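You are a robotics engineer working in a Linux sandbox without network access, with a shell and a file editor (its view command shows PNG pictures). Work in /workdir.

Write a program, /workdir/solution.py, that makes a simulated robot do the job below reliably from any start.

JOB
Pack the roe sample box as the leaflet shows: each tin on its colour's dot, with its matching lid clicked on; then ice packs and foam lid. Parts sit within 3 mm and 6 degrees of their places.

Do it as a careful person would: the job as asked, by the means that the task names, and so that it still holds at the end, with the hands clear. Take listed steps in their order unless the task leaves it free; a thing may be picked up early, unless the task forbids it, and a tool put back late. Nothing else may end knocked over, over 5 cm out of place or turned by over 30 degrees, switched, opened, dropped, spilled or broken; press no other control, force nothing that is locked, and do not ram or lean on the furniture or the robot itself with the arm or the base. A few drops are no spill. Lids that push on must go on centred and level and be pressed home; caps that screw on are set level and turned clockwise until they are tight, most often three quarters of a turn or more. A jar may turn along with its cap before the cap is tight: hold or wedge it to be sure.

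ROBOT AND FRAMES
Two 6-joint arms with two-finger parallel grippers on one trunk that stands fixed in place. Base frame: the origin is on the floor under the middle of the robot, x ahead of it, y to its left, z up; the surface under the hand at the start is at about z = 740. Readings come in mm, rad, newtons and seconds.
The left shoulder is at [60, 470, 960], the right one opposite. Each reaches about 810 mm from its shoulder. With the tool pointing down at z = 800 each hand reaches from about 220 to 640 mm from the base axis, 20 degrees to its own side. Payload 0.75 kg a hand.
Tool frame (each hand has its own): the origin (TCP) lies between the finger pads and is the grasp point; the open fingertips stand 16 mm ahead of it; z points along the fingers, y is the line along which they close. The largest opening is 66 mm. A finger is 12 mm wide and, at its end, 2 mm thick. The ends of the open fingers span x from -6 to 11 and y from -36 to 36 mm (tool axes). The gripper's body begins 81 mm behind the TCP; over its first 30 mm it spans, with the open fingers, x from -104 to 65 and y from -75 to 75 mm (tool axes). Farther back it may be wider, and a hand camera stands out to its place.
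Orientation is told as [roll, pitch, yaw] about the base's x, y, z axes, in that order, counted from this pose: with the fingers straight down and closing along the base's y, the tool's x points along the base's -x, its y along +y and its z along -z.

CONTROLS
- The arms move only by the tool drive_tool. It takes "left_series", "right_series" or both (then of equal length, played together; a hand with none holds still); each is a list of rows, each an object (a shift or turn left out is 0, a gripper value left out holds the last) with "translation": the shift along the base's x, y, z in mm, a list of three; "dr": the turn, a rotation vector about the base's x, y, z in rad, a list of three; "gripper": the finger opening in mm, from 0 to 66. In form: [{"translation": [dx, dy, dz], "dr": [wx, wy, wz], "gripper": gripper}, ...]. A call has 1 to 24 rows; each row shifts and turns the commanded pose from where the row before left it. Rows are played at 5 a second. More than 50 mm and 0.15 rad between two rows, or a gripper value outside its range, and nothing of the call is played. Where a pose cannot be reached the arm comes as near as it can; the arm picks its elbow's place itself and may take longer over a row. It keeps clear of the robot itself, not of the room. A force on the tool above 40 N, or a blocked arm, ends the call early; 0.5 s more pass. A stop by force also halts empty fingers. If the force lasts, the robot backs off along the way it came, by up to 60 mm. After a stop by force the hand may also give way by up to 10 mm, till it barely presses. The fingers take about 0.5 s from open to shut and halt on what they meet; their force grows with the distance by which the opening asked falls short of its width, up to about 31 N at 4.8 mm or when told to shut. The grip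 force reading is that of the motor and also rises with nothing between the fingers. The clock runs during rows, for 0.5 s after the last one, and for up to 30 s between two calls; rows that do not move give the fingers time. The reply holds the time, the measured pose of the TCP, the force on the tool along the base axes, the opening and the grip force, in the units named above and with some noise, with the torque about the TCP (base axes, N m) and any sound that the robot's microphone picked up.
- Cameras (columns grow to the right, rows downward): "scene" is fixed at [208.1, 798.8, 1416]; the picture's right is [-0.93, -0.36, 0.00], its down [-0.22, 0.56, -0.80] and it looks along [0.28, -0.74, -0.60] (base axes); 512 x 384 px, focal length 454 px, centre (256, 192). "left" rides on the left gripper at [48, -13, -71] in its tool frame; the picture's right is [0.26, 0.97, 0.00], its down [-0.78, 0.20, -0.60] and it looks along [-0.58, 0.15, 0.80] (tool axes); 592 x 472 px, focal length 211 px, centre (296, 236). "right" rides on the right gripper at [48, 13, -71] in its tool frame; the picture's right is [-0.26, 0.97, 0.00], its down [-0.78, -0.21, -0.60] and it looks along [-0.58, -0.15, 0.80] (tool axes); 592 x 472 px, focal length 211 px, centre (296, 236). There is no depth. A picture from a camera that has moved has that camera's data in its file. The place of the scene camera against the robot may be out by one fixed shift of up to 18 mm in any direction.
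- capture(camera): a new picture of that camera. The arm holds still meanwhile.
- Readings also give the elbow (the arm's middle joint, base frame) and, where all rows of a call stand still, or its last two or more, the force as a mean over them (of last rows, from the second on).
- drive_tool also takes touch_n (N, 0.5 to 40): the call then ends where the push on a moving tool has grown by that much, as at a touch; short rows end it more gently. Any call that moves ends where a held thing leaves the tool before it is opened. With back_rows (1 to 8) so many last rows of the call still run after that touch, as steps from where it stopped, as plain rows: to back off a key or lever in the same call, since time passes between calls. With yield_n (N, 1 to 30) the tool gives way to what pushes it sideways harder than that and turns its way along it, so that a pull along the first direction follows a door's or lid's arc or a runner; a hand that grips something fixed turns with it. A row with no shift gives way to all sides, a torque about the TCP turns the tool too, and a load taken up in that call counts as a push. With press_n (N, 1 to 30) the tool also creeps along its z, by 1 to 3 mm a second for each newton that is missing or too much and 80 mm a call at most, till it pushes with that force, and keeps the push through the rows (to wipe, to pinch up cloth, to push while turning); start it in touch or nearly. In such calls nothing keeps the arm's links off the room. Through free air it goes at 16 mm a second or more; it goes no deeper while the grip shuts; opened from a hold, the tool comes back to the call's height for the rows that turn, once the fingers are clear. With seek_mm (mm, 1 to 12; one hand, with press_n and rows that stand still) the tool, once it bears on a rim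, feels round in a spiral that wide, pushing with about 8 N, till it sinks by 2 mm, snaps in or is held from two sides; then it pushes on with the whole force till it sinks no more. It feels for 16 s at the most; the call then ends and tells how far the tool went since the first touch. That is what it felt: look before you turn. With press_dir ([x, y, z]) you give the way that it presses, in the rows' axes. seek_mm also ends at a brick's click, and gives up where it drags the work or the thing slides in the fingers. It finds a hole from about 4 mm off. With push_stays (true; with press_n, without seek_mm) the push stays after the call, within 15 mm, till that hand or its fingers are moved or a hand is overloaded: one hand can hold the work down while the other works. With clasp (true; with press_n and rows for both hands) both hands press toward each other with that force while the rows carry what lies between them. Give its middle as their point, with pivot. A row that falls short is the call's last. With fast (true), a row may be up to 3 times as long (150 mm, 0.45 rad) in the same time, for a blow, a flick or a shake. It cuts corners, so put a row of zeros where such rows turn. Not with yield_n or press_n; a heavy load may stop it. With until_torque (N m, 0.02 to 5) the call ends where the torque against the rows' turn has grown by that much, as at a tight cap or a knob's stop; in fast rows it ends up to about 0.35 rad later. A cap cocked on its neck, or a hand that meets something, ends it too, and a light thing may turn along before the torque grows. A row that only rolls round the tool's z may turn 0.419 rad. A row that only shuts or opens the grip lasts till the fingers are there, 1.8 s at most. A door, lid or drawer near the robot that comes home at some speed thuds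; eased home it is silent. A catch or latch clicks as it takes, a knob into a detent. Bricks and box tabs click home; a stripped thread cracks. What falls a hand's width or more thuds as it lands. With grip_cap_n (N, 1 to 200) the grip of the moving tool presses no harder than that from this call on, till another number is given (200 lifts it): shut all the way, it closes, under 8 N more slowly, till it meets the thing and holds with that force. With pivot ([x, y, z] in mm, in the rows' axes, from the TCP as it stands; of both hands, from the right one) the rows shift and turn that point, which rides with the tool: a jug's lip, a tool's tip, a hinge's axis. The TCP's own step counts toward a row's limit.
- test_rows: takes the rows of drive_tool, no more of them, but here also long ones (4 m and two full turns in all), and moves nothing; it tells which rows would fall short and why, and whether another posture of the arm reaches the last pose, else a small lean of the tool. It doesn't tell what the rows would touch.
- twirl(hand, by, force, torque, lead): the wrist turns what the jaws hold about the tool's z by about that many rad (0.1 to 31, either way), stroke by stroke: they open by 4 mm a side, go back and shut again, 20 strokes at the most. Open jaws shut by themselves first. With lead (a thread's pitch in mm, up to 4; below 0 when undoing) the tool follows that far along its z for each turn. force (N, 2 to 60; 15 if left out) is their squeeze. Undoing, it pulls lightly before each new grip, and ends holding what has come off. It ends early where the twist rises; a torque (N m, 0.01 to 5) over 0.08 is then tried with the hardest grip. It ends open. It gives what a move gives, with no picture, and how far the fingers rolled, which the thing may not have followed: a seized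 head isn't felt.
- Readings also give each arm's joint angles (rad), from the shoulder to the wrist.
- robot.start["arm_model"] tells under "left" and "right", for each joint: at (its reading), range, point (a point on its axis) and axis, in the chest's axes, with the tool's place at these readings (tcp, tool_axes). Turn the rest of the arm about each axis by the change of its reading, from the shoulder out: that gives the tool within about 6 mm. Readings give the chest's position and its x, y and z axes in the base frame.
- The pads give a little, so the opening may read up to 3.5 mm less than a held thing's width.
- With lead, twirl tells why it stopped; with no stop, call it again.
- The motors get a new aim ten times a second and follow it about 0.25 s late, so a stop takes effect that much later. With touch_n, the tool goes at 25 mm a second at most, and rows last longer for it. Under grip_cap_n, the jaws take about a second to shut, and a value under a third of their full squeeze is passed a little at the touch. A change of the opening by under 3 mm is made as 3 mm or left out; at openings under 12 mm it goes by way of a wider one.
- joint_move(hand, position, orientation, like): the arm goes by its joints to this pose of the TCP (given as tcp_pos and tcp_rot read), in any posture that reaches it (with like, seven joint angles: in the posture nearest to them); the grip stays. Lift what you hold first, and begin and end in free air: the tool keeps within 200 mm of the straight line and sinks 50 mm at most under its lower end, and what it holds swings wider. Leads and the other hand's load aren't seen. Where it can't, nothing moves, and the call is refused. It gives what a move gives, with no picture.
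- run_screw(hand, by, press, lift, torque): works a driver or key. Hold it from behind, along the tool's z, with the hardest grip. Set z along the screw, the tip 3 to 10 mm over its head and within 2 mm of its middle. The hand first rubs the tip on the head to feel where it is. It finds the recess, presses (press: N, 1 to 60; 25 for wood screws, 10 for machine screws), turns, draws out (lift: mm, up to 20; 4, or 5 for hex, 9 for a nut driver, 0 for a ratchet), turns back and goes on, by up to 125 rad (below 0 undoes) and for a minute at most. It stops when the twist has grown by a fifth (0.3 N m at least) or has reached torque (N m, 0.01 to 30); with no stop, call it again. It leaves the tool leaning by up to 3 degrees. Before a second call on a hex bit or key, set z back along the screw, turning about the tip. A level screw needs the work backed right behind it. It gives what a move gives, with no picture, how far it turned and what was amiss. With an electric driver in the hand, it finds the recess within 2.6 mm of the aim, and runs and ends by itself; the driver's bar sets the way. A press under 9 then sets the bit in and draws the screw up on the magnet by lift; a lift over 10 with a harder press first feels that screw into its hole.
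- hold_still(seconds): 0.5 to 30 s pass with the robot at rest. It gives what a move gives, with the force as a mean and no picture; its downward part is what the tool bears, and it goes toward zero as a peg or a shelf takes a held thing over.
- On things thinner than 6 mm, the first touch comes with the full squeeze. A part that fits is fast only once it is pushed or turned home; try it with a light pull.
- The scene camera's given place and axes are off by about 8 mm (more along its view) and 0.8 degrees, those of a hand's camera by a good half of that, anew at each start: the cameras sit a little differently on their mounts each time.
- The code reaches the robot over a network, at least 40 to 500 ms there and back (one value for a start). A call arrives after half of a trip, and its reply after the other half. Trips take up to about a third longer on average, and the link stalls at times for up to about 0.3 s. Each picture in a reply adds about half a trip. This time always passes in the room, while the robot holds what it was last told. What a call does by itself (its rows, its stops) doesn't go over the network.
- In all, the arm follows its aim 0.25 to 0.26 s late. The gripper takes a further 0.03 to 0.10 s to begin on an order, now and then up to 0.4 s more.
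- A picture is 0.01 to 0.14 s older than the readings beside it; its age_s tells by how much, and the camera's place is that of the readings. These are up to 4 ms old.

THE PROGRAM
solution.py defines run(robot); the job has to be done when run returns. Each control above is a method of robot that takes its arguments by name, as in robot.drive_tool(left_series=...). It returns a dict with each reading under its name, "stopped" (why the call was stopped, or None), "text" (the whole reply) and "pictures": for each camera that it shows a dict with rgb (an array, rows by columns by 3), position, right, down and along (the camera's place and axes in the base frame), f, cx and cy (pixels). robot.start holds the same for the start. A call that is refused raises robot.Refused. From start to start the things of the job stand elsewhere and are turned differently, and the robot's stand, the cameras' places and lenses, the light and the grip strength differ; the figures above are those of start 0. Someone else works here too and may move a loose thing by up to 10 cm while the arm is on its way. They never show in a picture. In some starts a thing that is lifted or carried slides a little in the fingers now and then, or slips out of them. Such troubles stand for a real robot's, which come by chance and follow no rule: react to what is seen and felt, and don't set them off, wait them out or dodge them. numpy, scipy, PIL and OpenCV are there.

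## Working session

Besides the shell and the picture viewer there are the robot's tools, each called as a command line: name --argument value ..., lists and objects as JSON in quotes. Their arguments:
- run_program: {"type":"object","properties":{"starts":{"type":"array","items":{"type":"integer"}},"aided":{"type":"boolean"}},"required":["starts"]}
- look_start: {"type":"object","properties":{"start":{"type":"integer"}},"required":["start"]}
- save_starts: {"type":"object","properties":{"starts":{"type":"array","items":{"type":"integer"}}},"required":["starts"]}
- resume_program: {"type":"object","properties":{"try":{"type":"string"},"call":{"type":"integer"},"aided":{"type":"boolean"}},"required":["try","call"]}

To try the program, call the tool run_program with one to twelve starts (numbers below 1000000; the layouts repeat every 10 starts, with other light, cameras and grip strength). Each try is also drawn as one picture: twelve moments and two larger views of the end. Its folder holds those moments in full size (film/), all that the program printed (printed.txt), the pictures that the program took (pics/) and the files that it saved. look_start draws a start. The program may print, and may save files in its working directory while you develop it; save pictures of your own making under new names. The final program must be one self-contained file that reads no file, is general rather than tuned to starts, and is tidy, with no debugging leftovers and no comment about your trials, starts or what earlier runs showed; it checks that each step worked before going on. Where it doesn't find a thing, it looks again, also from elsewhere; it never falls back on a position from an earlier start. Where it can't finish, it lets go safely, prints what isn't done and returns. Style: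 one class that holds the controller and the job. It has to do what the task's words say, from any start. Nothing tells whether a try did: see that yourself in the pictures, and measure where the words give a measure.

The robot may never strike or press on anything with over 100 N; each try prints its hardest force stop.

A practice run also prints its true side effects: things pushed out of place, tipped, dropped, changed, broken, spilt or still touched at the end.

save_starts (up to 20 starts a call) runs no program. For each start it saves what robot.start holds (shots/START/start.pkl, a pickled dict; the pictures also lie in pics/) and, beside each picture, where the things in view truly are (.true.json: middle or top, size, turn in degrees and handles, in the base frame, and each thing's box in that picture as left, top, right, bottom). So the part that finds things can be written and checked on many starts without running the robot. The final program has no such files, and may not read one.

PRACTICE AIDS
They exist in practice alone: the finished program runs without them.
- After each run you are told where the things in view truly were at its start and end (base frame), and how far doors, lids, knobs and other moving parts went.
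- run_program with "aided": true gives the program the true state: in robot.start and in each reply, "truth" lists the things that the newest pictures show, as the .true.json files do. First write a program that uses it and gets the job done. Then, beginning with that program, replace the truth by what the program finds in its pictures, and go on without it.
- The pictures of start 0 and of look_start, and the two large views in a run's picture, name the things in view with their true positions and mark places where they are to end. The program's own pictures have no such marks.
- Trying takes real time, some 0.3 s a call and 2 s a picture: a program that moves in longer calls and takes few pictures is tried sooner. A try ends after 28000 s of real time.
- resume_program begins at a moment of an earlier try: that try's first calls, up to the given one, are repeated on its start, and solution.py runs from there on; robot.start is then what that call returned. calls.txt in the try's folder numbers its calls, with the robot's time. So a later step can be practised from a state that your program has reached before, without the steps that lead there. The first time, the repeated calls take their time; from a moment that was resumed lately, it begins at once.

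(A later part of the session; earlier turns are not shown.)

```bash
cd /workdir && sed -n 1401,1866p solution.py
```

```text
        self.take_stock(view)
        if self.clearance(carry(place, self.rim(held.kind)), self.obstacles()).min() < 5:
            raise RuntimeError("something is in the way")
        self.glide(held.hand, raised(place @ inverse(held.pose), 12), stride=8, rest=1)
        self.sink(raised(place, 4))
        if not any(self.sink(raised(place, height)) > 3 for height in (-1, -5, -9, -13)):
            self.bare &= ~self.footprint(held.kind, place, 40)
            raise RuntimeError("the table was not felt")
        self.creep(held.hand, [0, 0, 4])
        if lean(place) > 1:
            self.lose(held, self.let_go(WIDE))
        else:
            self.stand(held, self.let_go(GRASP[held.kind][2]))

    def align(self):
        """Measure the held thing against the box, in one picture."""
        view = self.look(self.held.hand)
        if not self.sight_held(view):
            raise RuntimeError("it does not show in the fingers")
        return self.sight_box(view)

    def insert(self, step, seat):
        """Lower the held thing into its seat, given in the box's frame. Gives whether it went in.

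        The way down is a slope on which no joint turns back, so that friction doesn't spoil the last small steps.
        """
        hand, place = self.held.hand, self.box_pose() @ seat
        axes = turn("z", self.bearing(hand, place[:3, 3]))
        wrist, forearm = self.links(hand, self.joints_for(hand, place @ inverse(self.held.pose)))[4]
        by_shoulder, by_elbow = (-arm[2] / np.hypot(*arm[:2]) for arm in (wrist - self.shoulder[hand], forearm[:, 0]))
        side = np.copysign(0.3, axes[:, 1] @ (self.box_pose() - place)[:3, 3])
        slope = axes @ [min(0.7 * by_shoulder + 0.3 * by_elbow, 0.3), side, 0]

        def level(height):
            return pose(slope * max(height - 1, 0) + [0, 0, step.gate + height]) @ self.box_pose() @ seat

        self.travel(hand, level(48) @ inverse(self.held.pose))
        self.align()
        self.glide(hand, level(29) @ inverse(self.held.pose), stride=6, rest=1)
        self.align()
        for _ in range(3):
            askew = between(self.carrying(), level(0))[3:]
            if np.hypot(*askew[:2]) < 0.025 and (step.kind in ROUND or abs(askew[2]) < 0.005):
                break
            self.glide(hand, level(29) @ inverse(self.held.pose), stride=6, rest=1)
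            self.align()
        seen = step.kind == "cover"
        for heights in ((22, 16, 11), (7, 4, 1)):
            for height in heights:
                self.sink(level(height))
            seen |= self.align()
            if distance(self.carrying(), level(heights[-1])) > 12:
                return False
        if not seen or step.kind in ROUND and lean(self.carrying()) > 0.065:
            return False
        self.loosen_box()
        return self.enter_seat(step, level(-7)) and (step.kind in ROUND or self.jiggle(step, seat))

    def enter_seat(self, step, inside):
        """Go on to a pose 7 mm inside a seat, and then down to its floor. Gives whether the held thing got there.

        A lid that has caught on its tin's rim is not pushed on, for it would wedge.
        """
        if not any(self.sink(inside) < 3.5 for _ in range(2)) and step.kind != "lid":
            self.play(self.held.hand, [{}] * 3, press_n=6, seek_mm=4, press_dir=[0, 0, -1])
        if self.carrying()[2, 3] > inside[2, 3] + 3.5:
            return False
        if step.kind == "lid" and self.sight_held(self.look(self.held.hand)) and lean(self.carrying()) > 0.1:
            return False
        down = any(self.sink(upright(self.carrying(), inside[2, 3] + 6.5 - step.gate)) < 3.5 for _ in range(3))
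        return down or step.kind not in ROUND

    def jiggle(self, step, seat):
        """A long thing that catches on one side tilts in the fingers. Lead it round its seat, bearing down, till it drops in."""
        hand = self.held.hand
        for radius in (3.5, 5.5, None):
            self.align()
            if self.sits_well(step, inverse(self.box_pose()) @ self.carrying()):
                return True
            if radius:
                tool, middle = self.tool(hand), between(self.carrying(), self.box_pose() @ seat)[:3] * [1, 1, 0]
                circle = [middle + radius * turn("z", angle)[:, 0] for angle in np.arange(9) * np.pi / 4]
                self.follow(hand, [pose(shift) @ tool for shift in circle + [middle]], rest=2, press_n=3, press_dir=[0, 0, -1])
                self.loosen_box()
        return False

    def sits_well(self, step, place):
        """Whether a pose, given in the box's frame, is in a step's seat all round."""
        proud = carry(place, self.rim(step.kind))[:, 2].max() - step.seat[2, 3]
        return distance(place, step.seat) < 4.5 and proud < step.gate / 2

    def press(self, hand, step):
        """Press a lid home with the closed fingertips, straight down on its middle; gently if it has clicked already."""
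        self.grip(hand, 0)
        tool, top = self.tool(hand), carry(self.box_pose() @ step.seat, [0, 0, SIZE["lid"][2] + 1])
        goal = pose(top - self.fingertip(tool)) @ tool
        self.glide(hand, raised(goal, 12), stride=8, rest=1)
        self.glide(hand, raised(goal, -2), stride=5, rest=1)
        way, pushed, snaps = self.push_direction(hand), 0.0, self.snaps
        for force in (12, 18, 23) if snaps > step.snaps else (12, 18, 23, 27, 30, 33, 36):
            more = np.clip(min(force - self.push(hand), 37 - np.linalg.norm(self.reply[hand + "_wrist_force"])), 0, 8)
            stop = self.creep(hand, way * more)
            pushed = 0.0 if stop else pushed + more
            if stop or self.snaps > snaps:
                break
        self.creep(hand, -way * pushed)
        self.loosen_box()
        self.glide(hand, raised(goal, 35), stride=8, rest=1)
        step.presses += 1

    def check_seat(self, hand, step):
        """See how a thing that was let go has come to rest in the box. Gives whether it sits well."""
        seen = False
        for rise in (45, 70, 95):
            if np.linalg.norm(between(self.tool(hand), raised(step.release, rise))[:3]) > 15:
                self.glide(hand, raised(step.release, rise), rest=1)
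            view = self.look(hand)
            self.sight_box(view)
            found = self.sight_seated(view, step)
            if found is not None:
                step.found, seen = found, True
                if self.sits_well(step, found):
                    return True
        if not seen:
            step.found = None
            self.lose(step.thing, self.box_pose() @ step.seat)
            raise RuntimeError("it does not show in its seat")
        return False

    def put_in(self):
        """Seat the held thing and let go of it, or set it down for a new grip.

        An ice pack may sit a little deeper in the fingers than planned, for the wall beside its slot is rounded.
        """
        held, ways = self.held, []
        for step in self.due():
            if step.colour == held.colour:
                places, costs = self.rate_seat(held.hand, step, inverse(held.pose)[None], leeway=1.0 * (held.kind == "pack"))
                ways.append((costs.min(), step, places[costs.argmin()]))
        cost, step, place = min(ways, key=lambda way: way[0])
        if cost > self.relay_cost + 3 or held.tries == len(RETRY_SHIFTS):
            return self.set_down()
        seat, step.snaps = inverse(self.box_pose()) @ place @ pose([*RETRY_SHIFTS[held.tries], 0]), self.snaps
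        held.tries += 1
        if not self.insert(step, seat):
            raise RuntimeError("it did not go in")
        step.thing, step.release, step.found = held, self.tool(held.hand), step.seat
        self.let_go(step.opening)

    def secure(self, step):
        """Check a thing that was let go in the box and press a lid home. What doesn't sit well is taken again.

        A lid is home when it has clicked, or when it has borne the full force many times and sits well.
        """
        thing = step.thing
        if self.check_seat(thing.hand, step):
            if step.kind == "lid":
                self.press(thing.hand, step)
            if step.kind != "lid" or self.snaps > step.snaps or step.presses > 4:
                step.found, step.done, self.relay_cost = step.seat, True, RELAY_COST
                return
            if step.presses != 3:
                raise RuntimeError("it did not click")
        self.take_back(step)
        raise RuntimeError("it did not sit well")

    def take_back(self, step):
        """Take a thing out of its seat again, by the hold that it was let go from."""
        thing, hold = step.thing, inverse(step.thing.pose)
        hold = raised(hold, GRASP[step.kind][0] - carry(hold, [0, 0, TIP])[2])
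        ways = self.alike(step.kind, self.box_pose() @ step.found)
        place = min(ways, key=lambda way: np.linalg.norm(between(way @ hold, step.release)[3:]))
        self.grip(thing.hand, step.opening)
        self.glide(thing.hand, raised(place @ hold, 22), stride=8, rest=1)
        self.take(thing.hand, Record(**{**vars(thing), "pose": place}), hold, step.opening)
        step.found = None

    def inspect(self, hand, hold):
        """A last look into the box, from where the hand will bring the foam lid, which hides the box from it."""
        places, costs = self.rate_seat(hand, self.steps[-1], hold[None])
        if np.isfinite(costs.min()):
            for height in (70, 30):
                self.travel(hand, raised(places[costs.argmin()] @ hold, height))
                self.sight_box(self.look(hand))

    # ------------------------------------------------------------------ what was dropped

    def likeness(self, view, lost):
        """For each pixel, how much it speaks for a lost thing being there (-1 to 1).

        A tin's metal may look like anything, so what counts most is what shows on the box or where the table was bare.
        """
        table, blues, pale = view.masks
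        red, green, blue = cv2.split(cv2.GaussianBlur(view.rgb, (0, 0), 0.7) + 4)
        warm, dark = blue < 0.7 * red, (green < 0.4 * np.percentile(green, 97)) & (red > 0.8 * green)
        metal = warm | (green > 245) | ~table & ~blues & (view.boxed == 0)
        like = {"tin": metal | dark & (lost.colour == "black"), "lid": dark if lost.colour == "black" else warm,
                "pack": blues, FLAT: blues, "cover": pale}[lost.kind]
        known = self.cover_up(view, self.known() + [("box", self.box_pose())] * (lost.kind == "cover"), 1)
        pixels = np.dstack(np.indices(known.shape)[::-1]).reshape(-1, 2)
        rays = np.c_[(pixels - view.centre) / view.f, np.ones(len(pixels))] @ view.camera[:3, :3].T
        ground = view.camera[:3, 3] + rays * (TABLE - view.camera[2, 3]) / np.minimum(rays[:, 2:], -0.01)
        familiar = (self.bare & self.table)[self.cells(ground)].reshape(known.shape) | (view.boxed > 0)
        signs = np.where(like, np.where(familiar, 1 - 0.6 * known, 0.1), -1) * (1 - view.hidden)
        return cv2.GaussianBlur(signs.astype(np.float32), (0, 0), 1.5)

    def possible(self, kind, middles, axes):
        """In which of some poses a thing can lie: over the table, not too high, and not where one of its kind is known."""
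        half = np.array(SIZE[kind]) * [1, 1, 0.5]
        sideways = np.hypot(*(axes[:, 2, :2] * half[:2]).T) if kind in ROUND else abs(axes[:, 2, :2]) @ half[:2]
        low = middles[:, 2] - sideways - abs(axes[:, 2, 2]) * half[2] - TABLE
        gaps = self.clearance(middles, self.solids([thing for thing in self.known() if kind.startswith(thing[0])]))
        table = (cv2.dilate(self.table.astype(np.uint8), np.ones((25, 25))) > 0) & (self.leaflet == 0)
        return (low > -10) & (low < 72) & (gaps > 1) & table[self.cells(middles)]

    def scour(self, lost):
        """Look over the whole table. Gives the point outside the box at which most speaks for a lost thing."""
        signs, weights = np.zeros(self.bare.shape), np.ones(self.bare.shape)
        for view in [view for hand in HANDS for view in self.sweep(hand, 0)]:
            self.aim_view(view)
            self.prepare(view)
            shown = self.below(view, 1.0) * self.from_above(view, view.boxed == 0, TABLE + 12)
            signs += shown * (self.from_above(view, self.likeness(view, lost), TABLE + 12) + 1)
            weights += shown
        score = cv2.filter2D(signs / weights, -1, self.disc(0, 20)) * self.bare * self.table
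        return self.grid[np.unravel_index(score.argmax(), score.shape)] + [0, 0, TABLE]

    def guess_lost(self, lost, centre, count=32000, kept=75):
        """Poses round a point that fit a lost thing's colour in all pictures: many are tried at random, and the best improved."""
        half, chance = np.array(SIZE[lost.kind]) * [1, 1, 0.5], np.random.default_rng(len(lost.views))
        hull = (self.hull(lost.kind) - [0, 0, half[2]])[::1 if lost.kind in ROUND else 3]
        points = np.vstack([hull * (1 - 2 / half), hull * 0.4, hull * (1 + 6 / half)])
        weights = np.repeat([1.0, 0.5, -0.8], len(hull)) / len(hull)
        signs = [self.likeness(view, lost) for view in lost.views]

        def score(middles, axes):
            cloud = points @ np.swapaxes(axes, 1, 2) + middles[:, None]
            total = sum(self.sample(sign, self.project(view, cloud)) @ weights for view, sign in zip(lost.views, signs))
            return np.where(self.possible(lost.kind, middles, axes), total, -np.inf)

        def leaders(middles, scores, number):
            chosen = []
            for k in np.argsort(-scores)[:20 * number]:
                if len(chosen) < number and (np.linalg.norm(middles[chosen] - middles[k], axis=1) < 35).sum() < number / 3:
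                    chosen.append(k)
            return chosen

        stray, spin, most = STRAY[lost.kind]
        middles = centre + chance.normal(size=(count, 3)) * stray * chance.choice([0.25, 0.5, 1.0], (count, 1))
        middles[:, 2] = TABLE + half[2] + chance.uniform(0, 64, count)
        toward, leans = chance.uniform(0, 2 * np.pi, count), most * np.clip(chance.uniform(-0.6, 1.2, count), 0, 1)
        headings = heading(lost.pose) + spin * chance.normal(size=count)
        axes = Rotation.from_euler("ZYZ", np.c_[toward, leans, headings - toward]).as_matrix()
        best = leaders(middles, score(middles, axes), 3 * kept)
        middles, axes = middles[best], axes[best]
        for size in (12, 8, 6, 4, 3, 2):
            steps = chance.normal(size=(len(best) * 40, 6)) * size * np.r_[1, 1, 1.5, [0.3 / half[0]] * 3]
            steps[::40] = 0
            turns = Rotation.from_rotvec(steps[:, 3:]).as_matrix()
            tried = (np.repeat(middles, 40, 0) + steps[:, :3], turns @ np.repeat(axes, 40, 0))
            scores = score(*tried).reshape(-1, 40)
            middles, axes = (part[40 * np.arange(len(best)) + scores.argmax(1)] for part in tried)
        return [pose(middles[k], axes[k]) @ pose([0, 0, -half[2]]) for k in leaders(middles, scores.max(1), kept)]

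    def lay(self, kind, place):
        """How a thing that has nothing to lean on rests on the table: on the side that is most nearly down. Else None."""
        half, up = np.array(SIZE[kind]) * [1, 1, 0.5], place[2, :3]
        hull = carry(place, self.hull(kind))
        if self.clearance(hull, self.obstacles()).min() < 6:
            return None
        rest = max(up * (np.array([[1, 1, 0], [0, 0, 1]]) if kind in ROUND else np.eye(3)), key=np.linalg.norm)
        rest /= np.linalg.norm(rest)
        axes = place[:3, :3] @ Rotation.from_quat([*np.cross(rest, up), 1 + rest @ up]).as_matrix()
        return pose([*hull.mean(0)[:2], TABLE + np.linalg.norm(rest * half)], axes) @ pose([0, 0, -half[2]])

    def sight_free(self, view, kind, guess, search):
        """Fit a thing that may lie in any way, within about so many mm of a guess."""
        sizes, lying = search * np.r_[1, 1, 1, [1 / SIZE[kind][0]] * 3], self.lay(kind, guess)
        if lying is not None:
            guess, sizes[2:5] = lying, (2.5, 0.012, 0.012)
        prior = np.diag(sizes ** 2)
        span = np.clip(search / self.range_to(view, guess) * view.f / 100, 3, 16)
        fit = max((self.fit(view, kind, guess, prior, reaches, hidden=view.hidden)
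                   for reaches in ((round(span), round(span * 0.6) + 1, 2, 1.5), (2, 1.5))), key=lambda one: one.count)
        fit.sound = fit.share > 0.45 and fit.shown > 0.3
        fit.pose = raised(fit.pose, max(TABLE - 2 - carry(fit.pose, self.hull(kind))[:, 2].min(), 0))
        return fit

    def upside_down(self, views, place):
        """Whether a tin lies the other way up than in a pose, as told by the grain of its roe; None if no end shows."""
        x, y = np.meshgrid(*[np.arange(-12.0, 12.1)] * 2)
        best, wrong = 1.3e-3, None
        for view in views:
            for top, way in ((True, place), (False, place @ FLIP)):
                pixels = self.project(view, carry(way, np.dstack([x, y, 0 * x + SIZE["tin"][2]])))
                eye = carry(inverse(way), view.camera[:3, 3]) - [0, 0, SIZE["tin"][2]]
                if eye[2] / (eye @ eye) > best and not self.sample(view.hidden, pixels, 1).any():
                    patch = np.log(self.sample(view.rgb.sum(2), pixels) + 30)
                    fine = cv2.GaussianBlur(patch, (0, 0), 0.7) - cv2.GaussianBlur(patch, (0, 0), 1.5)
                    best, wrong = eye[2] / (eye @ eye), (np.median(abs(fine[3:-3, 3:-3])) > 0.011) != top
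        return wrong

    def settle(self, lost, place):
        """Fit a guess to the nearest pictures that show it. Gives by how many more edges fit than don't, and the pose."""
        middle = pose([0, 0, SIZE[lost.kind][2] / 2])
        views = [view for view in lost.views if lost.kind == "cover"
                 or not self.sample(view.hidden, self.project(view, (place @ middle)[None, :3, 3]), 1).any()]
        views, merits = sorted(views, key=lambda view: self.range_to(view, place))[:4], [0]
        for view, search in [(view, 8) for view in views[:3]] + [(view, 2.5) for view in views[::-1]]:
            fit = self.sight_free(view, lost.kind, place, search)
            place = fit.pose if fit.sound else place
            merits.append(fit.count * (2 - 1 / max(fit.share, 0.3)))
        possible = self.possible(lost.kind, (place @ middle)[None, :3, 3], place[None, :3, :3])[0]
        return sum(merits[-len(views):]) if possible else 0, place

    def spot_lost(self, lost, centre):
        """The merit, the likeliest pose and the kind of a lost thing, which may well be just where it was left."""
        finds = [(*self.settle(lost, lost.pose), lost.kind)]
        for kind in () if finds[0][0] > SEARCHES[0][1] else PACKS if lost.kind in PACKS else (lost.kind,):
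            sought = Record(**{**vars(lost), "kind": kind})
            finds += [(*self.settle(sought, guess), kind) for guess in self.guess_lost(sought, centre)]
        merit, place, kind = max(finds, key=lambda one: one[0])
        if kind == "tin":
            merit, place = max((self.settle(lost, way) for way in (place, place @ FLIP)), key=lambda one: one[0])
            place = place @ FLIP if self.upside_down(lost.views, place) else place
        return merit, place, kind

    def unflatten(self, view, place):
        """An ice pack's own frame in that of the pack lying flat. The longer line of its print is the upper one."""
        _, width, height = SIZE[FLAT]
        x, y = np.meshgrid(np.arange(-30.0, 30.1), np.arange(-16.0, 16.1))
        red, _, blue = cv2.split(self.sample(view.rgb, self.project(view, carry(place, np.dstack([x, y, 0 * x + height])))))
        ink = np.maximum(red / (blue + 4) - 0.6, 1e-4)
        outer, inner = (np.average(y[part], weights=ink[part]) for part in (abs(x) > 14, abs(x) < 10))
        top = 1 if outer > inner else -1
        return pose([0, -top * width, height / 2], turn("x", -top * np.pi / 2))

    def sight_fallen(self, view, lost, search):
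        """See a fallen thing again on the way down to it. The picture is kept, should the way prove to be wrong."""
        self.prepare(view)
        lost.views = [view]
        fit = self.sight_free(view, lost.kind, lost.pose, search * 0.7)
        if not fit.sound or lost.kind == "tin" and self.upside_down([view], fit.pose):
            raise RuntimeError("it was not where it had been seen")
        return fit.pose

    def lose(self, thing, place):
        """Take note that a thing has left the hand near a pose, and lift the hand clear."""
        self.held = None
        self.lost = Record(kind=thing.kind, colour=thing.colour, origin=thing.origin, pose=place, views=[], misses=0, tries=0)
        tool = self.tool(thing.hand)
        self.glide(thing.hand, raised(tool, max(TABLE + 180 - tool[2, 3], 0)), rest=1)

    def retrieve(self):
        """Find the lost thing and take it again; one that stands on the table is only listed. If unsure, look again."""
        lost = self.lost
        height, least, afar = SEARCHES[lost.misses]
        centre = self.scour(lost) if afar else lost.pose[:3, 3]
        lost.views += self.look_round(centre, height + 70 * (lost.kind == "cover"))
        merit, place, kind = self.spot_lost(lost, centre)
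        if merit > SEARCHES[-1][1]:
            lost.pose, lost.kind = place, kind
        if merit > least and kind != FLAT and carry(place, self.rim(kind))[:, 2].max() < TABLE + 7:
            self.stand(lost, place)
            self.lost = None
            for view in lost.views:
                self.take_stock(view)
        elif merit > least and (grasp := self.choose_fallen(lost)).cost < np.inf:
            self.take_fallen(lost, grasp)
        elif lost.misses + 1 < len(SEARCHES):
            lost.misses += 1
        elif merit > least:
            raise LookupError("it fell where it can't be taken")
        else:
            self.lost = None

    def choose_fallen(self, lost):
        """How to take a thing as it lies; where room is short, with the fingers less wide, or after drawing it clear."""
        seating, (_, width, opening) = self.seating(lost.colour), GRASP[lost.kind]
        if lost.kind == FLAT:
            seating = dict.fromkeys(HANDS, 0 * self.holds(FLAT)[2])
        for wide in (opening, width + 8):
            grasp = self.choose_grasp(lost.kind, lost.pose, self.obstacles(), seating, wide)
            if grasp.cost < np.inf:
                return grasp
        drawable = lost.kind == FLAT and lean(lost.pose) < 0.1
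        return self.choose_draw(FLAT, lost.pose, self.obstacles(), seating) if drawable else grasp

    def take_fallen(self, lost, grasp):
        """Take a fallen thing, or draw it to where it can be taken."""
        self.approach(grasp, lost, self.sight_fallen)
        view, lost.misses = lost.views.pop(), 0
        if grasp.draw is not None:
            return self.draw(grasp.hand, lost, grasp.hold, grasp.draw)
        self.take(grasp.hand, lost, grasp.hold, grasp.opening)
        self.lost = None
        if lost.kind == FLAT:
            self.held.kind, self.held.pose = "pack", self.held.pose @ self.unflatten(view, lost.pose)

    def turn_over(self):
        """Lean an overturned thing as near to upright as the hand can, close above a free spot, and let it topple."""
        held, hold = self.held, pointing([0, 0, 45], 0, 1.25)
        points, room = self.free_spots(held.kind)
        places = np.array([self.alike(held.kind, pose(point)) for point in points[::3]]).reshape(-1, 4, 4)
        costs = np.repeat(200 / room[::3], 24) + np.linalg.norm(places[:, :3, 3] - self.shoulder[held.hand], axis=1) / 80
        if len(places):
            costs += self.rate(held.hand, places, hold[None], WIDE, self.obstacles())[:, 0]
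        if not np.isfinite(costs).any():
            raise LookupError("there is no room to turn it over")
        self.travel(held.hand, places[costs.argmin()] @ hold)
        self.lose(held, self.let_go(WIDE))

    # ------------------------------------------------------------------ the job

    def go_on(self, go):
        """Do what comes next. A RuntimeError tells of a mishap after which it is worth going on."""
        if not self.steps:
            self.survey((0.0, 1.0, -1.0)[go % 3])
        elif self.slipped():
            self.lose(self.held, self.carrying())
        elif self.lost:
            self.retrieve()
        elif self.held:
            self.put_in()
        elif unchecked := [step for step in self.due() if step.found is not None]:
            self.secure(unchecked[0])
        else:
            self.pick()

    def pack(self):
        """Go through the steps, past mishaps and fits that come to nothing. A LookupError tells that the job can't be finished."""
        goes, mishap = Counter(), "no way to its seat was found"
        while not self.steps or self.due():
            stage = sum(not step.done for step in self.steps)
            if goes[stage] >= (PATIENCE if self.steps else 3):
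                raise LookupError(mishap)
            try:
                self.go_on(goes[stage])
            except (RuntimeError, ValueError) as trouble:
                mishap = trouble
                print(f"Trying again at step {len(self.steps) - stage + 1}: {mishap}")
            goes[stage] += 1

    def wind_up(self):
        """Set down whatever is still held, and take the hands clear."""
        for _ in range(4):
            with suppress(RuntimeError, ValueError, LookupError, self.robot.Refused):
                if self.slipped():
                    self.held = None
                if self.held:
                    self.set_down()
                for hand in sorted(set(HANDS) - self.parked):
                    self.park(hand)

    def work(self):
        """The whole job; where it can't be finished, leave things safe and tell what is left."""
        try:
            self.pack()
        except (LookupError, self.robot.Refused) as trouble:
            left = [f"{step.colour or ''} {NAMES[step.kind]}".strip() for step in self.steps if not step.done]
            print(f"Not packed: {', '.join(left) or 'everything'} ({trouble})")
        self.wind_up()


def run(robot):
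    Packer(robot).work()
```

run_program --starts '[41070,42181,43292,44303,45414,46525,47636,48747,49858,50969]'

```text
start 41070: the program ran to its end; ended at 882 s after 660 calls; force stops 0; side effects: none; picture: runs/053_start41070/film.png
truly, at the start (base frame, mm): orange roe tin middle [610.0, 222.0, 757.0], turned -104.0 degrees; orange roe tin middle [347.0, -46.0, 757.0], turned 19.0 degrees; black roe tin middle [517.0, 229.0, 757.0], turned 9.0 degrees; black roe tin middle [571.0, 125.0, 757.0], turned -61.0 degrees; yellow roe tin middle [627.0, 323.0, 757.0], turned 77.0 degrees; yellow roe tin middle [294.0, 214.0, 757.0], turned -66.0 degrees; small ice pack middle [431.0, 148.0, 760.0], turned -162.0 degrees; small ice pack middle [316.0, -174.0, 760.0], turned -153.0 degrees; foam box lid middle [527.0, -493.0, 762.0], turned -19.0 degrees; orange tin lid middle [480.0, 311.0, 746.0], turned 82.0 degrees; orange tin lid middle [640.0, 421.0, 746.0], turned 80.0 degrees; black tin lid middle [383.0, 262.0, 746.0], turned 75.0 degrees; black tin lid middle [265.0, -90.0, 746.0], turned -14.0 degrees; yellow tin lid middle [307.0, 79.0, 746.0], turned 115.0 degrees; yellow tin lid middle [400.0, 353.0, 746.0], turned -64.0 degrees; foam sample box middle [495.0, -100.0, 771.0], turned -90.0 degrees
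truly, at the end (base frame, mm): orange roe tin middle [528.0, -28.0, 771.0], turned -151.0 degrees; black roe tin middle [529.0, -98.0, 771.0], turned 70.0 degrees; yellow roe tin middle [528.0, -167.0, 771.0], turned 173.0 degrees; small ice pack middle [494.0, 24.0, 774.0], turned -180.0 degrees; foam box lid middle [493.0, -98.0, 817.0], turned 90.0 degrees; orange tin lid middle [528.0, -28.0, 785.0], turned -22.0 degrees; orange tin lid middle [458.0, -28.0, 784.0], turned 50.0 degrees; black tin lid middle [529.0, -98.0, 784.0], turned -14.0 degrees; black tin lid middle [458.0, -98.0, 784.0], turned -105.0 degrees; yellow tin lid middle [528.0, -167.0, 784.0], turned 84.0 degrees
Trying again at step 11: it did not go in

start 42181: the program ran to its end; ended at 1550 s after 947 calls; force stops 0; side effects: rb box broken; picture: runs/053_start42181/film.png
truly, at the start (base frame, mm): orange roe tin middle [572.0, 336.0, 757.0], turned 36.0 degrees; orange roe tin middle [504.0, 61.0, 757.0], turned 20.0 degrees; black roe tin middle [404.0, 102.0, 757.0], turned 63.0 degrees; black roe tin middle [649.0, 134.0, 757.0], turned 111.0 degrees; yellow roe tin middle [462.0, 242.0, 757.0], turned 40.0 degrees; yellow roe tin middle [296.0, -46.0, 757.0], turned -145.0 degrees; small ice pack middle [323.0, -147.0, 760.0], turned -169.0 degrees; small ice pack middle [317.0, -228.0, 760.0], turned -26.0 degrees; foam box lid middle [447.0, -585.0, 762.0], turned 19.0 degrees; orange tin lid middle [274.0, 302.0, 746.0], turned 173.0 degrees; orange tin lid middle [726.0, 253.0, 746.0], turned -35.0 degrees; black tin lid middle [312.0, 210.0, 746.0], turned 11.0 degrees; black tin lid middle [301.0, 88.0, 746.0], turned -60.0 degrees; yellow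 tin lid middle [477.0, 371.0, 746.0], turned 169.0 degrees; yellow tin lid middle [546.0, 171.0, 746.0], turned 146.0 degrees; foam sample box middle [495.0, -150.0, 771.0], turned -90.0 degrees
truly, at the end (base frame, mm): orange roe tin middle [458.0, -80.0, 769.0], turned -35.0 degrees; orange roe tin middle [462.0, -28.0, 780.0], turned 47.0 degrees; black roe tin middle [528.0, -150.0, 769.0], turned 36.0 degrees; black roe tin middle [458.0, -150.0, 769.0], turned 37.0 degrees; yellow roe tin middle [529.0, -220.0, 769.0], turned -25.0 degrees; yellow roe tin middle [458.0, -220.0, 769.0], turned -176.0 degrees; small ice pack middle [323.0, -147.0, 760.0], turned -169.0 degrees; small ice pack middle [317.0, -228.0, 760.0], turned -26.0 degrees; foam box lid middle [447.0, -585.0, 762.0], turned 19.0 degrees; orange tin lid middle [528.0, -79.0, 769.0], turned -90.0 degrees; orange tin lid middle [458.0, -80.0, 783.0], turned 177.0 degrees; black tin lid middle [458.0, -150.0, 783.0], turned 78.0 degrees; black tin lid middle [528.0, -150.0, 783.0], turned -105.0 degrees; yellow tin lid middle [529.0, -220.0, 783.0], turned 95.0 degrees; yellow tin lid middle [458.0, -220.0, 784.0], turned 84.0 degrees; foam sample box middle [494.0, -150.0, 770.0], turned -90.0 degrees
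Trying again at step 8: it did not go in
Trying again at step 9: it did not go in
Trying again at step 12: it does not show in its seat
Trying again at step 12: it did not click
Trying again at step 12: it does not show in its seat
Trying again at step 12: it does not show in its seat
Trying again at step 12: it does not show in its seat
Trying again at step 12: it does not show in its seat
Trying again at step 12: it does not show in its seat
Trying again at step 12: it does not show in its seat
Not packed: orange tin lid, ice pack, ice pack, foam lid (it does not show in its seat)

start 43292: the program ran to its end; ended at 967 s after 701 calls; force stops 0; side effects: none; picture: runs/053_start43292/film.png
truly, at the start (base frame, mm): orange roe tin middle [620.0, 255.0, 757.0], turned -94.0 degrees; orange roe tin middle [541.0, 172.0, 757.0], turned -134.0 degrees; black roe tin middle [466.0, 371.0, 757.0], turned -11.0 degrees; black roe tin middle [698.0, 242.0, 757.0], turned 52.0 degrees; yellow roe tin middle [534.0, 282.0, 757.0], turned 138.0 degrees; yellow roe tin middle [447.0, 177.0, 757.0], turned 24.0 degrees; small ice pack middle [308.0, -111.0, 760.0], turned -74.0 degrees; small ice pack middle [401.0, -167.0, 760.0], turned 112.0 degrees; foam box lid middle [482.0, -496.0, 762.0], turned -146.0 degrees; orange tin lid middle [364.0, 310.0, 746.0], turned -122.0 degrees; orange tin lid middle [383.0, 23.0, 746.0], turned -105.0 degrees; black tin lid middle [639.0, 405.0, 746.0], turned -14.0 degrees; black tin lid middle [330.0, 143.0, 746.0], turned 87.0 degrees; yellow tin lid middle [447.0, 465.0, 746.0], turned -172.0 degrees; yellow tin lid middle [448.0, 265.0, 746.0], turned -86.0 degrees; foam sample box middle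 [545.0, -50.0, 771.0], turned -90.0 degrees
truly, at the end (base frame, mm): orange roe tin middle [509.0, 22.0, 771.0], turned -107.0 degrees; orange roe tin middle [579.0, 22.0, 771.0], turned -88.0 degrees; black roe tin middle [509.0, -48.0, 771.0], turned -116.0 degrees; black roe tin middle [578.0, -48.0, 771.0], turned 6.0 degrees; yellow roe tin middle [578.0, -118.0, 771.0], turned -19.0 degrees; small ice pack middle [543.0, -170.0, 774.0], turned 180.0 degrees; small ice pack middle [544.0, 73.0, 774.0], turned -180.0 degrees; foam box lid middle [543.0, -49.0, 817.0], turned 90.0 degrees; orange tin lid middle [579.0, 22.0, 784.0], turned 148.0 degrees; orange tin lid middle [509.0, 22.0, 784.0], turned -72.0 degrees; black tin lid middle [509.0, -48.0, 785.0], turned -29.0 degrees; black tin lid middle [578.0, -48.0, 784.0], turned 74.0 degrees; yellow tin lid middle [578.0, -118.0, 784.0], turned 142.0 degrees; yellow tin lid middle [510.0, -118.0, 785.0], turned -147.0 degrees

start 44303: the program ran to its end; ended at 979 s after 634 calls; force stops 0; side effects: none; picture: runs/053_start44303/film.png
truly, at the start (base frame, mm): orange roe tin middle [567.0, 361.0, 757.0], turned -89.0 degrees; orange roe tin middle [643.0, 422.0, 757.0], turned -177.0 degrees; black roe tin middle [495.0, 331.0, 757.0], turned 146.0 degrees; black roe tin middle [731.0, 272.0, 757.0], turned -8.0 degrees; yellow roe tin middle [564.0, 471.0, 757.0], turned 108.0 degrees; yellow roe tin middle [301.0, 168.0, 757.0], turned -118.0 degrees; small ice pack middle [275.0, -104.0, 760.0], turned 105.0 degrees; small ice pack middle [623.0, 6.0, 760.0], turned -85.0 degrees; foam box lid middle [459.0, -408.0, 762.0], turned -131.0 degrees; orange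 tin lid middle [310.0, 293.0, 746.0], turned 178.0 degrees; orange tin lid middle [329.0, 63.0, 746.0], turned 107.0 degrees; black tin lid middle [350.0, 421.0, 746.0], turned -12.0 degrees; black tin lid middle [400.0, 239.0, 746.0], turned -98.0 degrees; yellow tin lid middle [488.0, 207.0, 746.0], turned 84.0 degrees; yellow tin lid middle [403.0, 339.0, 746.0], turned -21.0 degrees; foam sample box middle [495.0, 0.0, 771.0], turned -90.0 degrees
truly, at the end (base frame, mm): orange roe tin middle [459.0, 69.0, 771.0], turned -105.0 degrees; orange roe tin middle [528.0, 70.0, 771.0], turned 136.0 degrees; black roe tin middle [458.0, 0.0, 771.0], turned 147.0 degrees; black roe tin middle [528.0, 1.0, 771.0], turned -36.0 degrees; yellow roe tin middle [528.0, -70.0, 771.0], turned -162.0 degrees; small ice pack middle [494.0, 121.0, 774.0], turned 0.0 degrees; foam box lid middle [492.0, -1.0, 817.0], turned 90.0 degrees; orange tin lid middle [528.0, 70.0, 784.0], turned -124.0 degrees; orange tin lid middle [459.0, 69.0, 784.0], turned 121.0 degrees; black tin lid middle [528.0, 1.0, 784.0], turned -132.0 degrees; black tin lid middle [458.0, 0.0, 785.0], turned -54.0 degrees; yellow tin lid middle [528.0, -70.0, 784.0], turned 127.0 degrees
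Trying again at step 11: it did not go in

start 45414: the program ran to its end; ended at 981 s after 666 calls; force stops 0; side effects: none; picture: runs/053_start45414/film.png
truly, at the start (base frame, mm): orange roe tin middle [379.0, 84.0, 757.0], turned -77.0 degrees; orange roe tin middle [514.0, -76.0, 757.0], turned -81.0 degrees; black roe tin middle [590.0, 115.0, 757.0], turned -47.0 degrees; black roe tin middle [647.0, -255.0, 757.0], turned -20.0 degrees; yellow roe tin middle [281.0, 15.0, 757.0], turned 66.0 degrees; yellow roe tin middle [512.0, 206.0, 757.0], turned -132.0 degrees; small ice pack middle [337.0, -241.0, 760.0], turned -93.0 degrees; small ice pack middle [324.0, -401.0, 760.0], turned 39.0 degrees; foam box lid middle [386.0, -681.0, 762.0], turned -80.0 degrees; orange tin lid middle [360.0, 231.0, 746.0], turned 153.0 degrees; orange tin lid middle [276.0, -226.0, 746.0], turned -164.0 degrees; black tin lid middle [575.0, 18.0, 746.0], turned 25.0 degrees; black tin lid middle [291.0, -112.0, 746.0], turned 61.0 degrees; yellow tin lid middle [243.0, 112.0, 746.0], turned -52.0 degrees; yellow tin lid middle [383.0, -19.0, 746.0], turned 120.0 degrees; foam sample box middle [495.0, -300.0, 771.0], turned -90.0 degrees
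truly, at the end (base frame, mm): orange roe tin middle [461.0, -231.0, 771.0], turned -125.0 degrees; black roe tin middle [461.0, -301.0, 771.0], turned -121.0 degrees; yellow roe tin middle [532.0, -372.0, 771.0], turned 36.0 degrees; yellow roe tin middle [461.0, -371.0, 771.0], turned 153.0 degrees; small ice pack middle [337.0, -241.0, 760.0], turned -93.0 degrees; small ice pack middle [486.0, -423.0, 776.0], turned 3.0 degrees; foam box lid middle [386.0, -681.0, 762.0], turned -80.0 degrees; orange tin lid middle [531.0, -231.0, 784.0], turned 79.0 degrees; orange tin lid middle [461.0, -231.0, 784.0], turned -149.0 degrees; black tin lid middle [531.0, -301.0, 784.0], turned -34.0 degrees; black tin lid middle [461.0, -301.0, 784.0], turned 32.0 degrees; yellow tin lid middle [461.0, -371.0, 784.0], turned -34.0 degrees; yellow tin lid middle [532.0, -372.0, 785.0], turned 76.0 degrees; foam sample box middle [496.0, -302.0, 771.0], turned -90.0 degrees
Trying again at step 13: it slipped out of the fingers
Not packed: ice pack, ice pack, foam lid (it fell where it can't be taken)

start 46525: the program ran to its end; ended at 1312 s after 936 calls; force stops 1, the hardest at 40 N; side effects: none; picture: runs/053_start46525/film.png
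truly, at the start (base frame, mm): orange roe tin middle [554.0, 190.0, 757.0], turned -128.0 degrees; orange roe tin middle [552.0, 105.0, 757.0], turned 6.0 degrees; black roe tin middle [715.0, 213.0, 757.0], turned 118.0 degrees; black roe tin middle [633.0, 108.0, 757.0], turned -57.0 degrees; yellow roe tin middle [638.0, 297.0, 757.0], turned -99.0 degrees; yellow roe tin middle [553.0, 304.0, 757.0], turned -24.0 degrees; small ice pack middle [318.0, -94.0, 760.0], turned -83.0 degrees; small ice pack middle [397.0, -162.0, 760.0], turned 93.0 degrees; foam box lid middle [510.0, -538.0, 762.0], turned 159.0 degrees; orange tin lid middle [338.0, 179.0, 746.0], turned 107.0 degrees; orange tin lid middle [458.0, 73.0, 746.0], turned -51.0 degrees; black tin lid middle [446.0, 325.0, 746.0], turned 176.0 degrees; black tin lid middle [333.0, 31.0, 746.0], turned -32.0 degrees; yellow tin lid middle [355.0, 309.0, 746.0], turned -107.0 degrees; yellow tin lid middle [443.0, 161.0, 746.0], turned -14.0 degrees; foam sample box middle [545.0, -150.0, 771.0], turned -90.0 degrees
truly, at the end (base frame, mm): orange roe tin middle [578.0, -82.0, 770.0], turned 81.0 degrees; black roe tin middle [577.0, -153.0, 770.0], turned 105.0 degrees; yellow roe tin middle [577.0, -222.0, 770.0], turned -56.0 degrees; small ice pack middle [544.0, -274.0, 773.0], turned 180.0 degrees; small ice pack middle [542.0, -30.0, 773.0], turned 0.0 degrees; foam box lid middle [542.0, -152.0, 815.0], turned -90.0 degrees; orange tin lid middle [578.0, -82.0, 783.0], turned 77.0 degrees; orange tin lid middle [507.0, -82.0, 783.0], turned -46.0 degrees; black tin lid middle [578.0, -152.0, 785.0], turned 116.0 degrees; black tin lid middle [508.0, -152.0, 783.0], turned -60.0 degrees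; yellow tin lid middle [578.0, -222.0, 785.0], turned -122.0 degrees; yellow tin lid middle [508.0, -221.0, 783.0], turned -73.0 degrees; foam sample box middle [543.0, -152.0, 771.0], turned -90.0 degrees
Trying again at step 1: it was not where it had been seen
Trying again at step 1: it slipped out of the fingers
Trying again at step 6: it was not where it had been seen
Trying again at step 9: it did not click
Trying again at step 9: it does not show in its seat
Trying again at step 9: it did not go in

start 47636: the program ran to its end; ended at 1049 s after 752 calls; force stops 0; side effects: none; picture: runs/053_start47636/film.png
truly, at the start (base frame, mm): orange roe tin middle [352.0, 313.0, 757.0], turned 54.0 degrees; orange roe tin middle [463.0, 479.0, 757.0], turned -164.0 degrees; black roe tin middle [505.0, 383.0, 757.0], turned -14.0 degrees; black roe tin middle [645.0, 216.0, 757.0], turned -13.0 degrees; yellow roe tin middle [617.0, 328.0, 757.0], turned 94.0 degrees; yellow roe tin middle [551.0, 197.0, 757.0], turned -143.0 degrees; small ice pack middle [376.0, -35.0, 760.0], turned 170.0 degrees; small ice pack middle [378.0, -162.0, 760.0], turned -107.0 degrees; foam box lid middle [536.0, -350.0, 762.0], turned 5.0 degrees; orange tin lid middle [397.0, 49.0, 746.0], turned 47.0 degrees; orange tin lid middle [388.0, 156.0, 746.0], turned 31.0 degrees; black tin lid middle [591.0, 417.0, 746.0], turned -34.0 degrees; black tin lid middle [481.0, 294.0, 746.0], turned 150.0 degrees; yellow tin lid middle [344.0, 466.0, 746.0], turned 43.0 degrees; yellow tin lid middle [746.0, 256.0, 746.0], turned -66.0 degrees; foam sample box middle [545.0, -50.0, 771.0], turned -90.0 degrees
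truly, at the end (base frame, mm): orange roe tin middle [578.0, 22.0, 771.0], turned -39.0 degrees; orange roe tin middle [508.0, 23.0, 771.0], turned 138.0 degrees; black roe tin middle [578.0, -48.0, 771.0], turned -132.0 degrees; black roe tin middle [509.0, -47.0, 771.0], turned -72.0 degrees; yellow roe tin middle [579.0, -117.0, 771.0], turned 3.0 degrees; small ice pack middle [544.0, 73.0, 774.0], turned -180.0 degrees; foam box lid middle [544.0, -48.0, 817.0], turned 90.0 degrees; orange tin lid middle [508.0, 23.0, 784.0], turned 64.0 degrees; orange tin lid middle [578.0, 22.0, 784.0], turned -31.0 degrees; black tin lid middle [509.0, -47.0, 784.0], turned -94.0 degrees; black tin lid middle [578.0, -48.0, 784.0], turned 45.0 degrees; yellow tin lid middle [579.0, -117.0, 784.0], turned 157.0 degrees
Trying again at step 1: it did not go in
Trying again at step 4: it was not where it had been seen
Trying again at step 10: it did not go in

start 48747: the program ran to its end; ended at 1030 s after 731 calls; force stops 0; side effects: none; picture: runs/053_start48747/film.png
truly, at the start (base frame, mm): orange roe tin middle [537.0, 337.0, 757.0], turned -99.0 degrees; orange roe tin middle [578.0, 252.0, 757.0], turned 177.0 degrees; black roe tin middle [504.0, 166.0, 757.0], turned -141.0 degrees; black roe tin middle [678.0, 144.0, 757.0], turned -114.0 degrees; yellow roe tin middle [638.0, 328.0, 757.0], turned -164.0 degrees; yellow roe tin middle [424.0, 469.0, 757.0], turned -125.0 degrees; small ice pack middle [319.0, 120.0, 760.0], turned 176.0 degrees; small ice pack middle [320.0, -67.0, 760.0], turned 79.0 degrees; foam box lid middle [449.0, -442.0, 762.0], turned 123.0 degrees; orange tin lid middle [375.0, 260.0, 746.0],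 turned 103.0 degrees; orange tin lid middle [425.0, 181.0, 746.0], turned -9.0 degrees; black tin lid middle [457.0, 339.0, 746.0], turned -83.0 degrees; black tin lid middle [287.0, 196.0, 746.0], turned -51.0 degrees; yellow tin lid middle [303.0, 374.0, 746.0], turned -180.0 degrees; yellow tin lid middle [575.0, 423.0, 746.0], turned 135.0 degrees; foam sample box middle [495.0, -50.0, 771.0], turned -90.0 degrees
truly, at the end (base frame, mm): orange roe tin middle [529.0, 23.0, 771.0], turned -159.0 degrees; black roe tin middle [529.0, -49.0, 771.0], turned -97.0 degrees; black roe tin middle [459.0, -48.0, 771.0], turned -176.0 degrees; yellow roe tin middle [529.0, -118.0, 771.0], turned 104.0 degrees; small ice pack middle [493.0, 74.0, 774.0], turned -179.0 degrees; foam box lid middle [495.0, -49.0, 817.0], turned 90.0 degrees; orange tin lid middle [529.0, 23.0, 784.0], turned 165.0 degrees; orange tin lid middle [459.0, 22.0, 784.0], turned 35.0 degrees; black tin lid middle [459.0, -48.0, 784.0], turned 5.0 degrees; black tin lid middle [529.0, -49.0, 784.0], turned -97.0 degrees; yellow tin lid middle [529.0, -118.0, 785.0], turned 148.0 degrees
Trying again at step 6: it slipped out of the fingers
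Trying again at step 9: it did not go in
Trying again at step 12: it was not where it had been seen

start 49858: the program ran to its end; ended at 1178 s after 817 calls; force stops 0; side effects: none; picture: runs/053_start49858/film.png
truly, at the start (base frame, mm): orange roe tin middle [649.0, 222.0, 757.0], turned 165.0 degrees; orange roe tin middle [421.0, 380.0, 757.0], turned -79.0 degrees; black roe tin middle [771.0, 311.0, 757.0], turned 139.0 degrees; black roe tin middle [516.0, 198.0, 757.0], turned -163.0 degrees; yellow roe tin middle [676.0, 299.0, 757.0], turned 73.0 degrees; yellow roe tin middle [373.0, 301.0, 757.0], turned -89.0 degrees; small ice pack middle [274.0, -95.0, 760.0], turned 88.0 degrees; small ice pack middle [367.0, -79.0, 760.0], turned 93.0 degrees; foam box lid middle [526.0, -467.0, 762.0], turned -84.0 degrees; orange tin lid middle [343.0, 142.0, 746.0], turned 123.0 degrees; orange tin lid middle [511.0, 116.0, 746.0], turned -59.0 degrees; black tin lid middle [295.0, 397.0, 746.0], turned 80.0 degrees; black tin lid middle [291.0, 31.0, 746.0], turned 47.0 degrees; yellow tin lid middle [294.0, 226.0, 746.0], turned -83.0 degrees; yellow tin lid middle [560.0, 276.0, 746.0], turned 179.0 degrees; foam sample box middle [495.0, -100.0, 771.0], turned -90.0 degrees
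truly, at the end (base frame, mm): orange roe tin middle [528.0, -27.0, 771.0], turned 134.0 degrees; black roe tin middle [458.0, -98.0, 771.0], turned -67.0 degrees; black roe tin middle [528.0, -97.0, 771.0], turned 166.0 degrees; yellow roe tin middle [528.0, -168.0, 771.0], turned -151.0 degrees; small ice pack middle [492.0, 23.0, 774.0], turned -180.0 degrees; foam box lid middle [492.0, -99.0, 817.0], turned 90.0 degrees; orange tin lid middle [528.0, -27.0, 784.0], turned 108.0 degrees; orange tin lid middle [458.0, -28.0, 784.0], turned -64.0 degrees; black tin lid middle [528.0, -97.0, 784.0], turned 78.0 degrees; black tin lid middle [458.0, -98.0, 784.0], turned 19.0 degrees; yellow tin lid middle [528.0, -168.0, 784.0], turned -113.0 degrees
Trying again at step 5: it did not go in
Trying again at step 8: it did not go in
Trying again at step 9: it was not where it had been seen
Trying again at step 10: it did not go in

start 50969: the program ran to its end; ended at 1285 s after 824 calls; force stops 0; side effects: none; picture: runs/053_start50969/film.png
truly, at the start (base frame, mm): orange roe tin middle [435.0, 111.0, 757.0], turned -158.0 degrees; orange roe tin middle [637.0, 232.0, 757.0], turned -116.0 degrees; black roe tin middle [699.0, 350.0, 757.0], turned -59.0 degrees; black roe tin middle [603.0, 98.0, 757.0], turned 178.0 degrees; yellow roe tin middle [423.0, 319.0, 757.0], turned 157.0 degrees; yellow roe tin middle [675.0, 75.0, 757.0], turned -161.0 degrees; small ice pack middle [361.0, -97.0, 760.0], turned -166.0 degrees; small ice pack middle [365.0, -285.0, 760.0], turned -159.0 degrees; foam box lid middle [527.0, -529.0, 762.0], turned 162.0 degrees; orange tin lid middle [354.0, 3.0, 746.0], turned -60.0 degrees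; orange tin lid middle [361.0, 200.0, 746.0], turned 10.0 degrees; black tin lid middle [457.0, 230.0, 746.0], turned -132.0 degrees; black tin lid middle [341.0, 84.0, 746.0], turned -5.0 degrees; yellow tin lid middle [338.0, 348.0, 746.0], turned -58.0 degrees; yellow tin lid middle [521.0, 85.0, 746.0], turned 0.0 degrees; foam sample box middle [545.0, -150.0, 771.0], turned -90.0 degrees
truly, at the end (base frame, mm): black roe tin middle [580.0, -150.0, 771.0], turned -163.0 degrees; yellow roe tin middle [580.0, -220.0, 771.0], turned 125.0 degrees; small ice pack middle [545.0, -28.0, 774.0], turned -180.0 degrees; small ice pack middle [546.0, -272.0, 774.0], turned -179.0 degrees; foam box lid middle [544.0, -149.0, 817.0], turned -90.0 degrees; orange tin lid middle [510.0, -79.0, 784.0], turned -104.0 degrees; orange tin lid middle [580.0, -80.0, 784.0], turned -19.0 degrees; black tin lid middle [511.0, -149.0, 784.0], turned 169.0 degrees; black tin lid middle [581.0, -150.0, 785.0], turned -34.0 degrees; yellow tin lid middle [580.0, -220.0, 784.0], turned 180.0 degrees; yellow tin lid middle [510.0, -220.0, 784.0], turned -58.0 degrees; foam sample box middle [545.0, -150.0, 771.0], turned -90.0 degrees
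Trying again at step 3: it slipped out of the fingers
```

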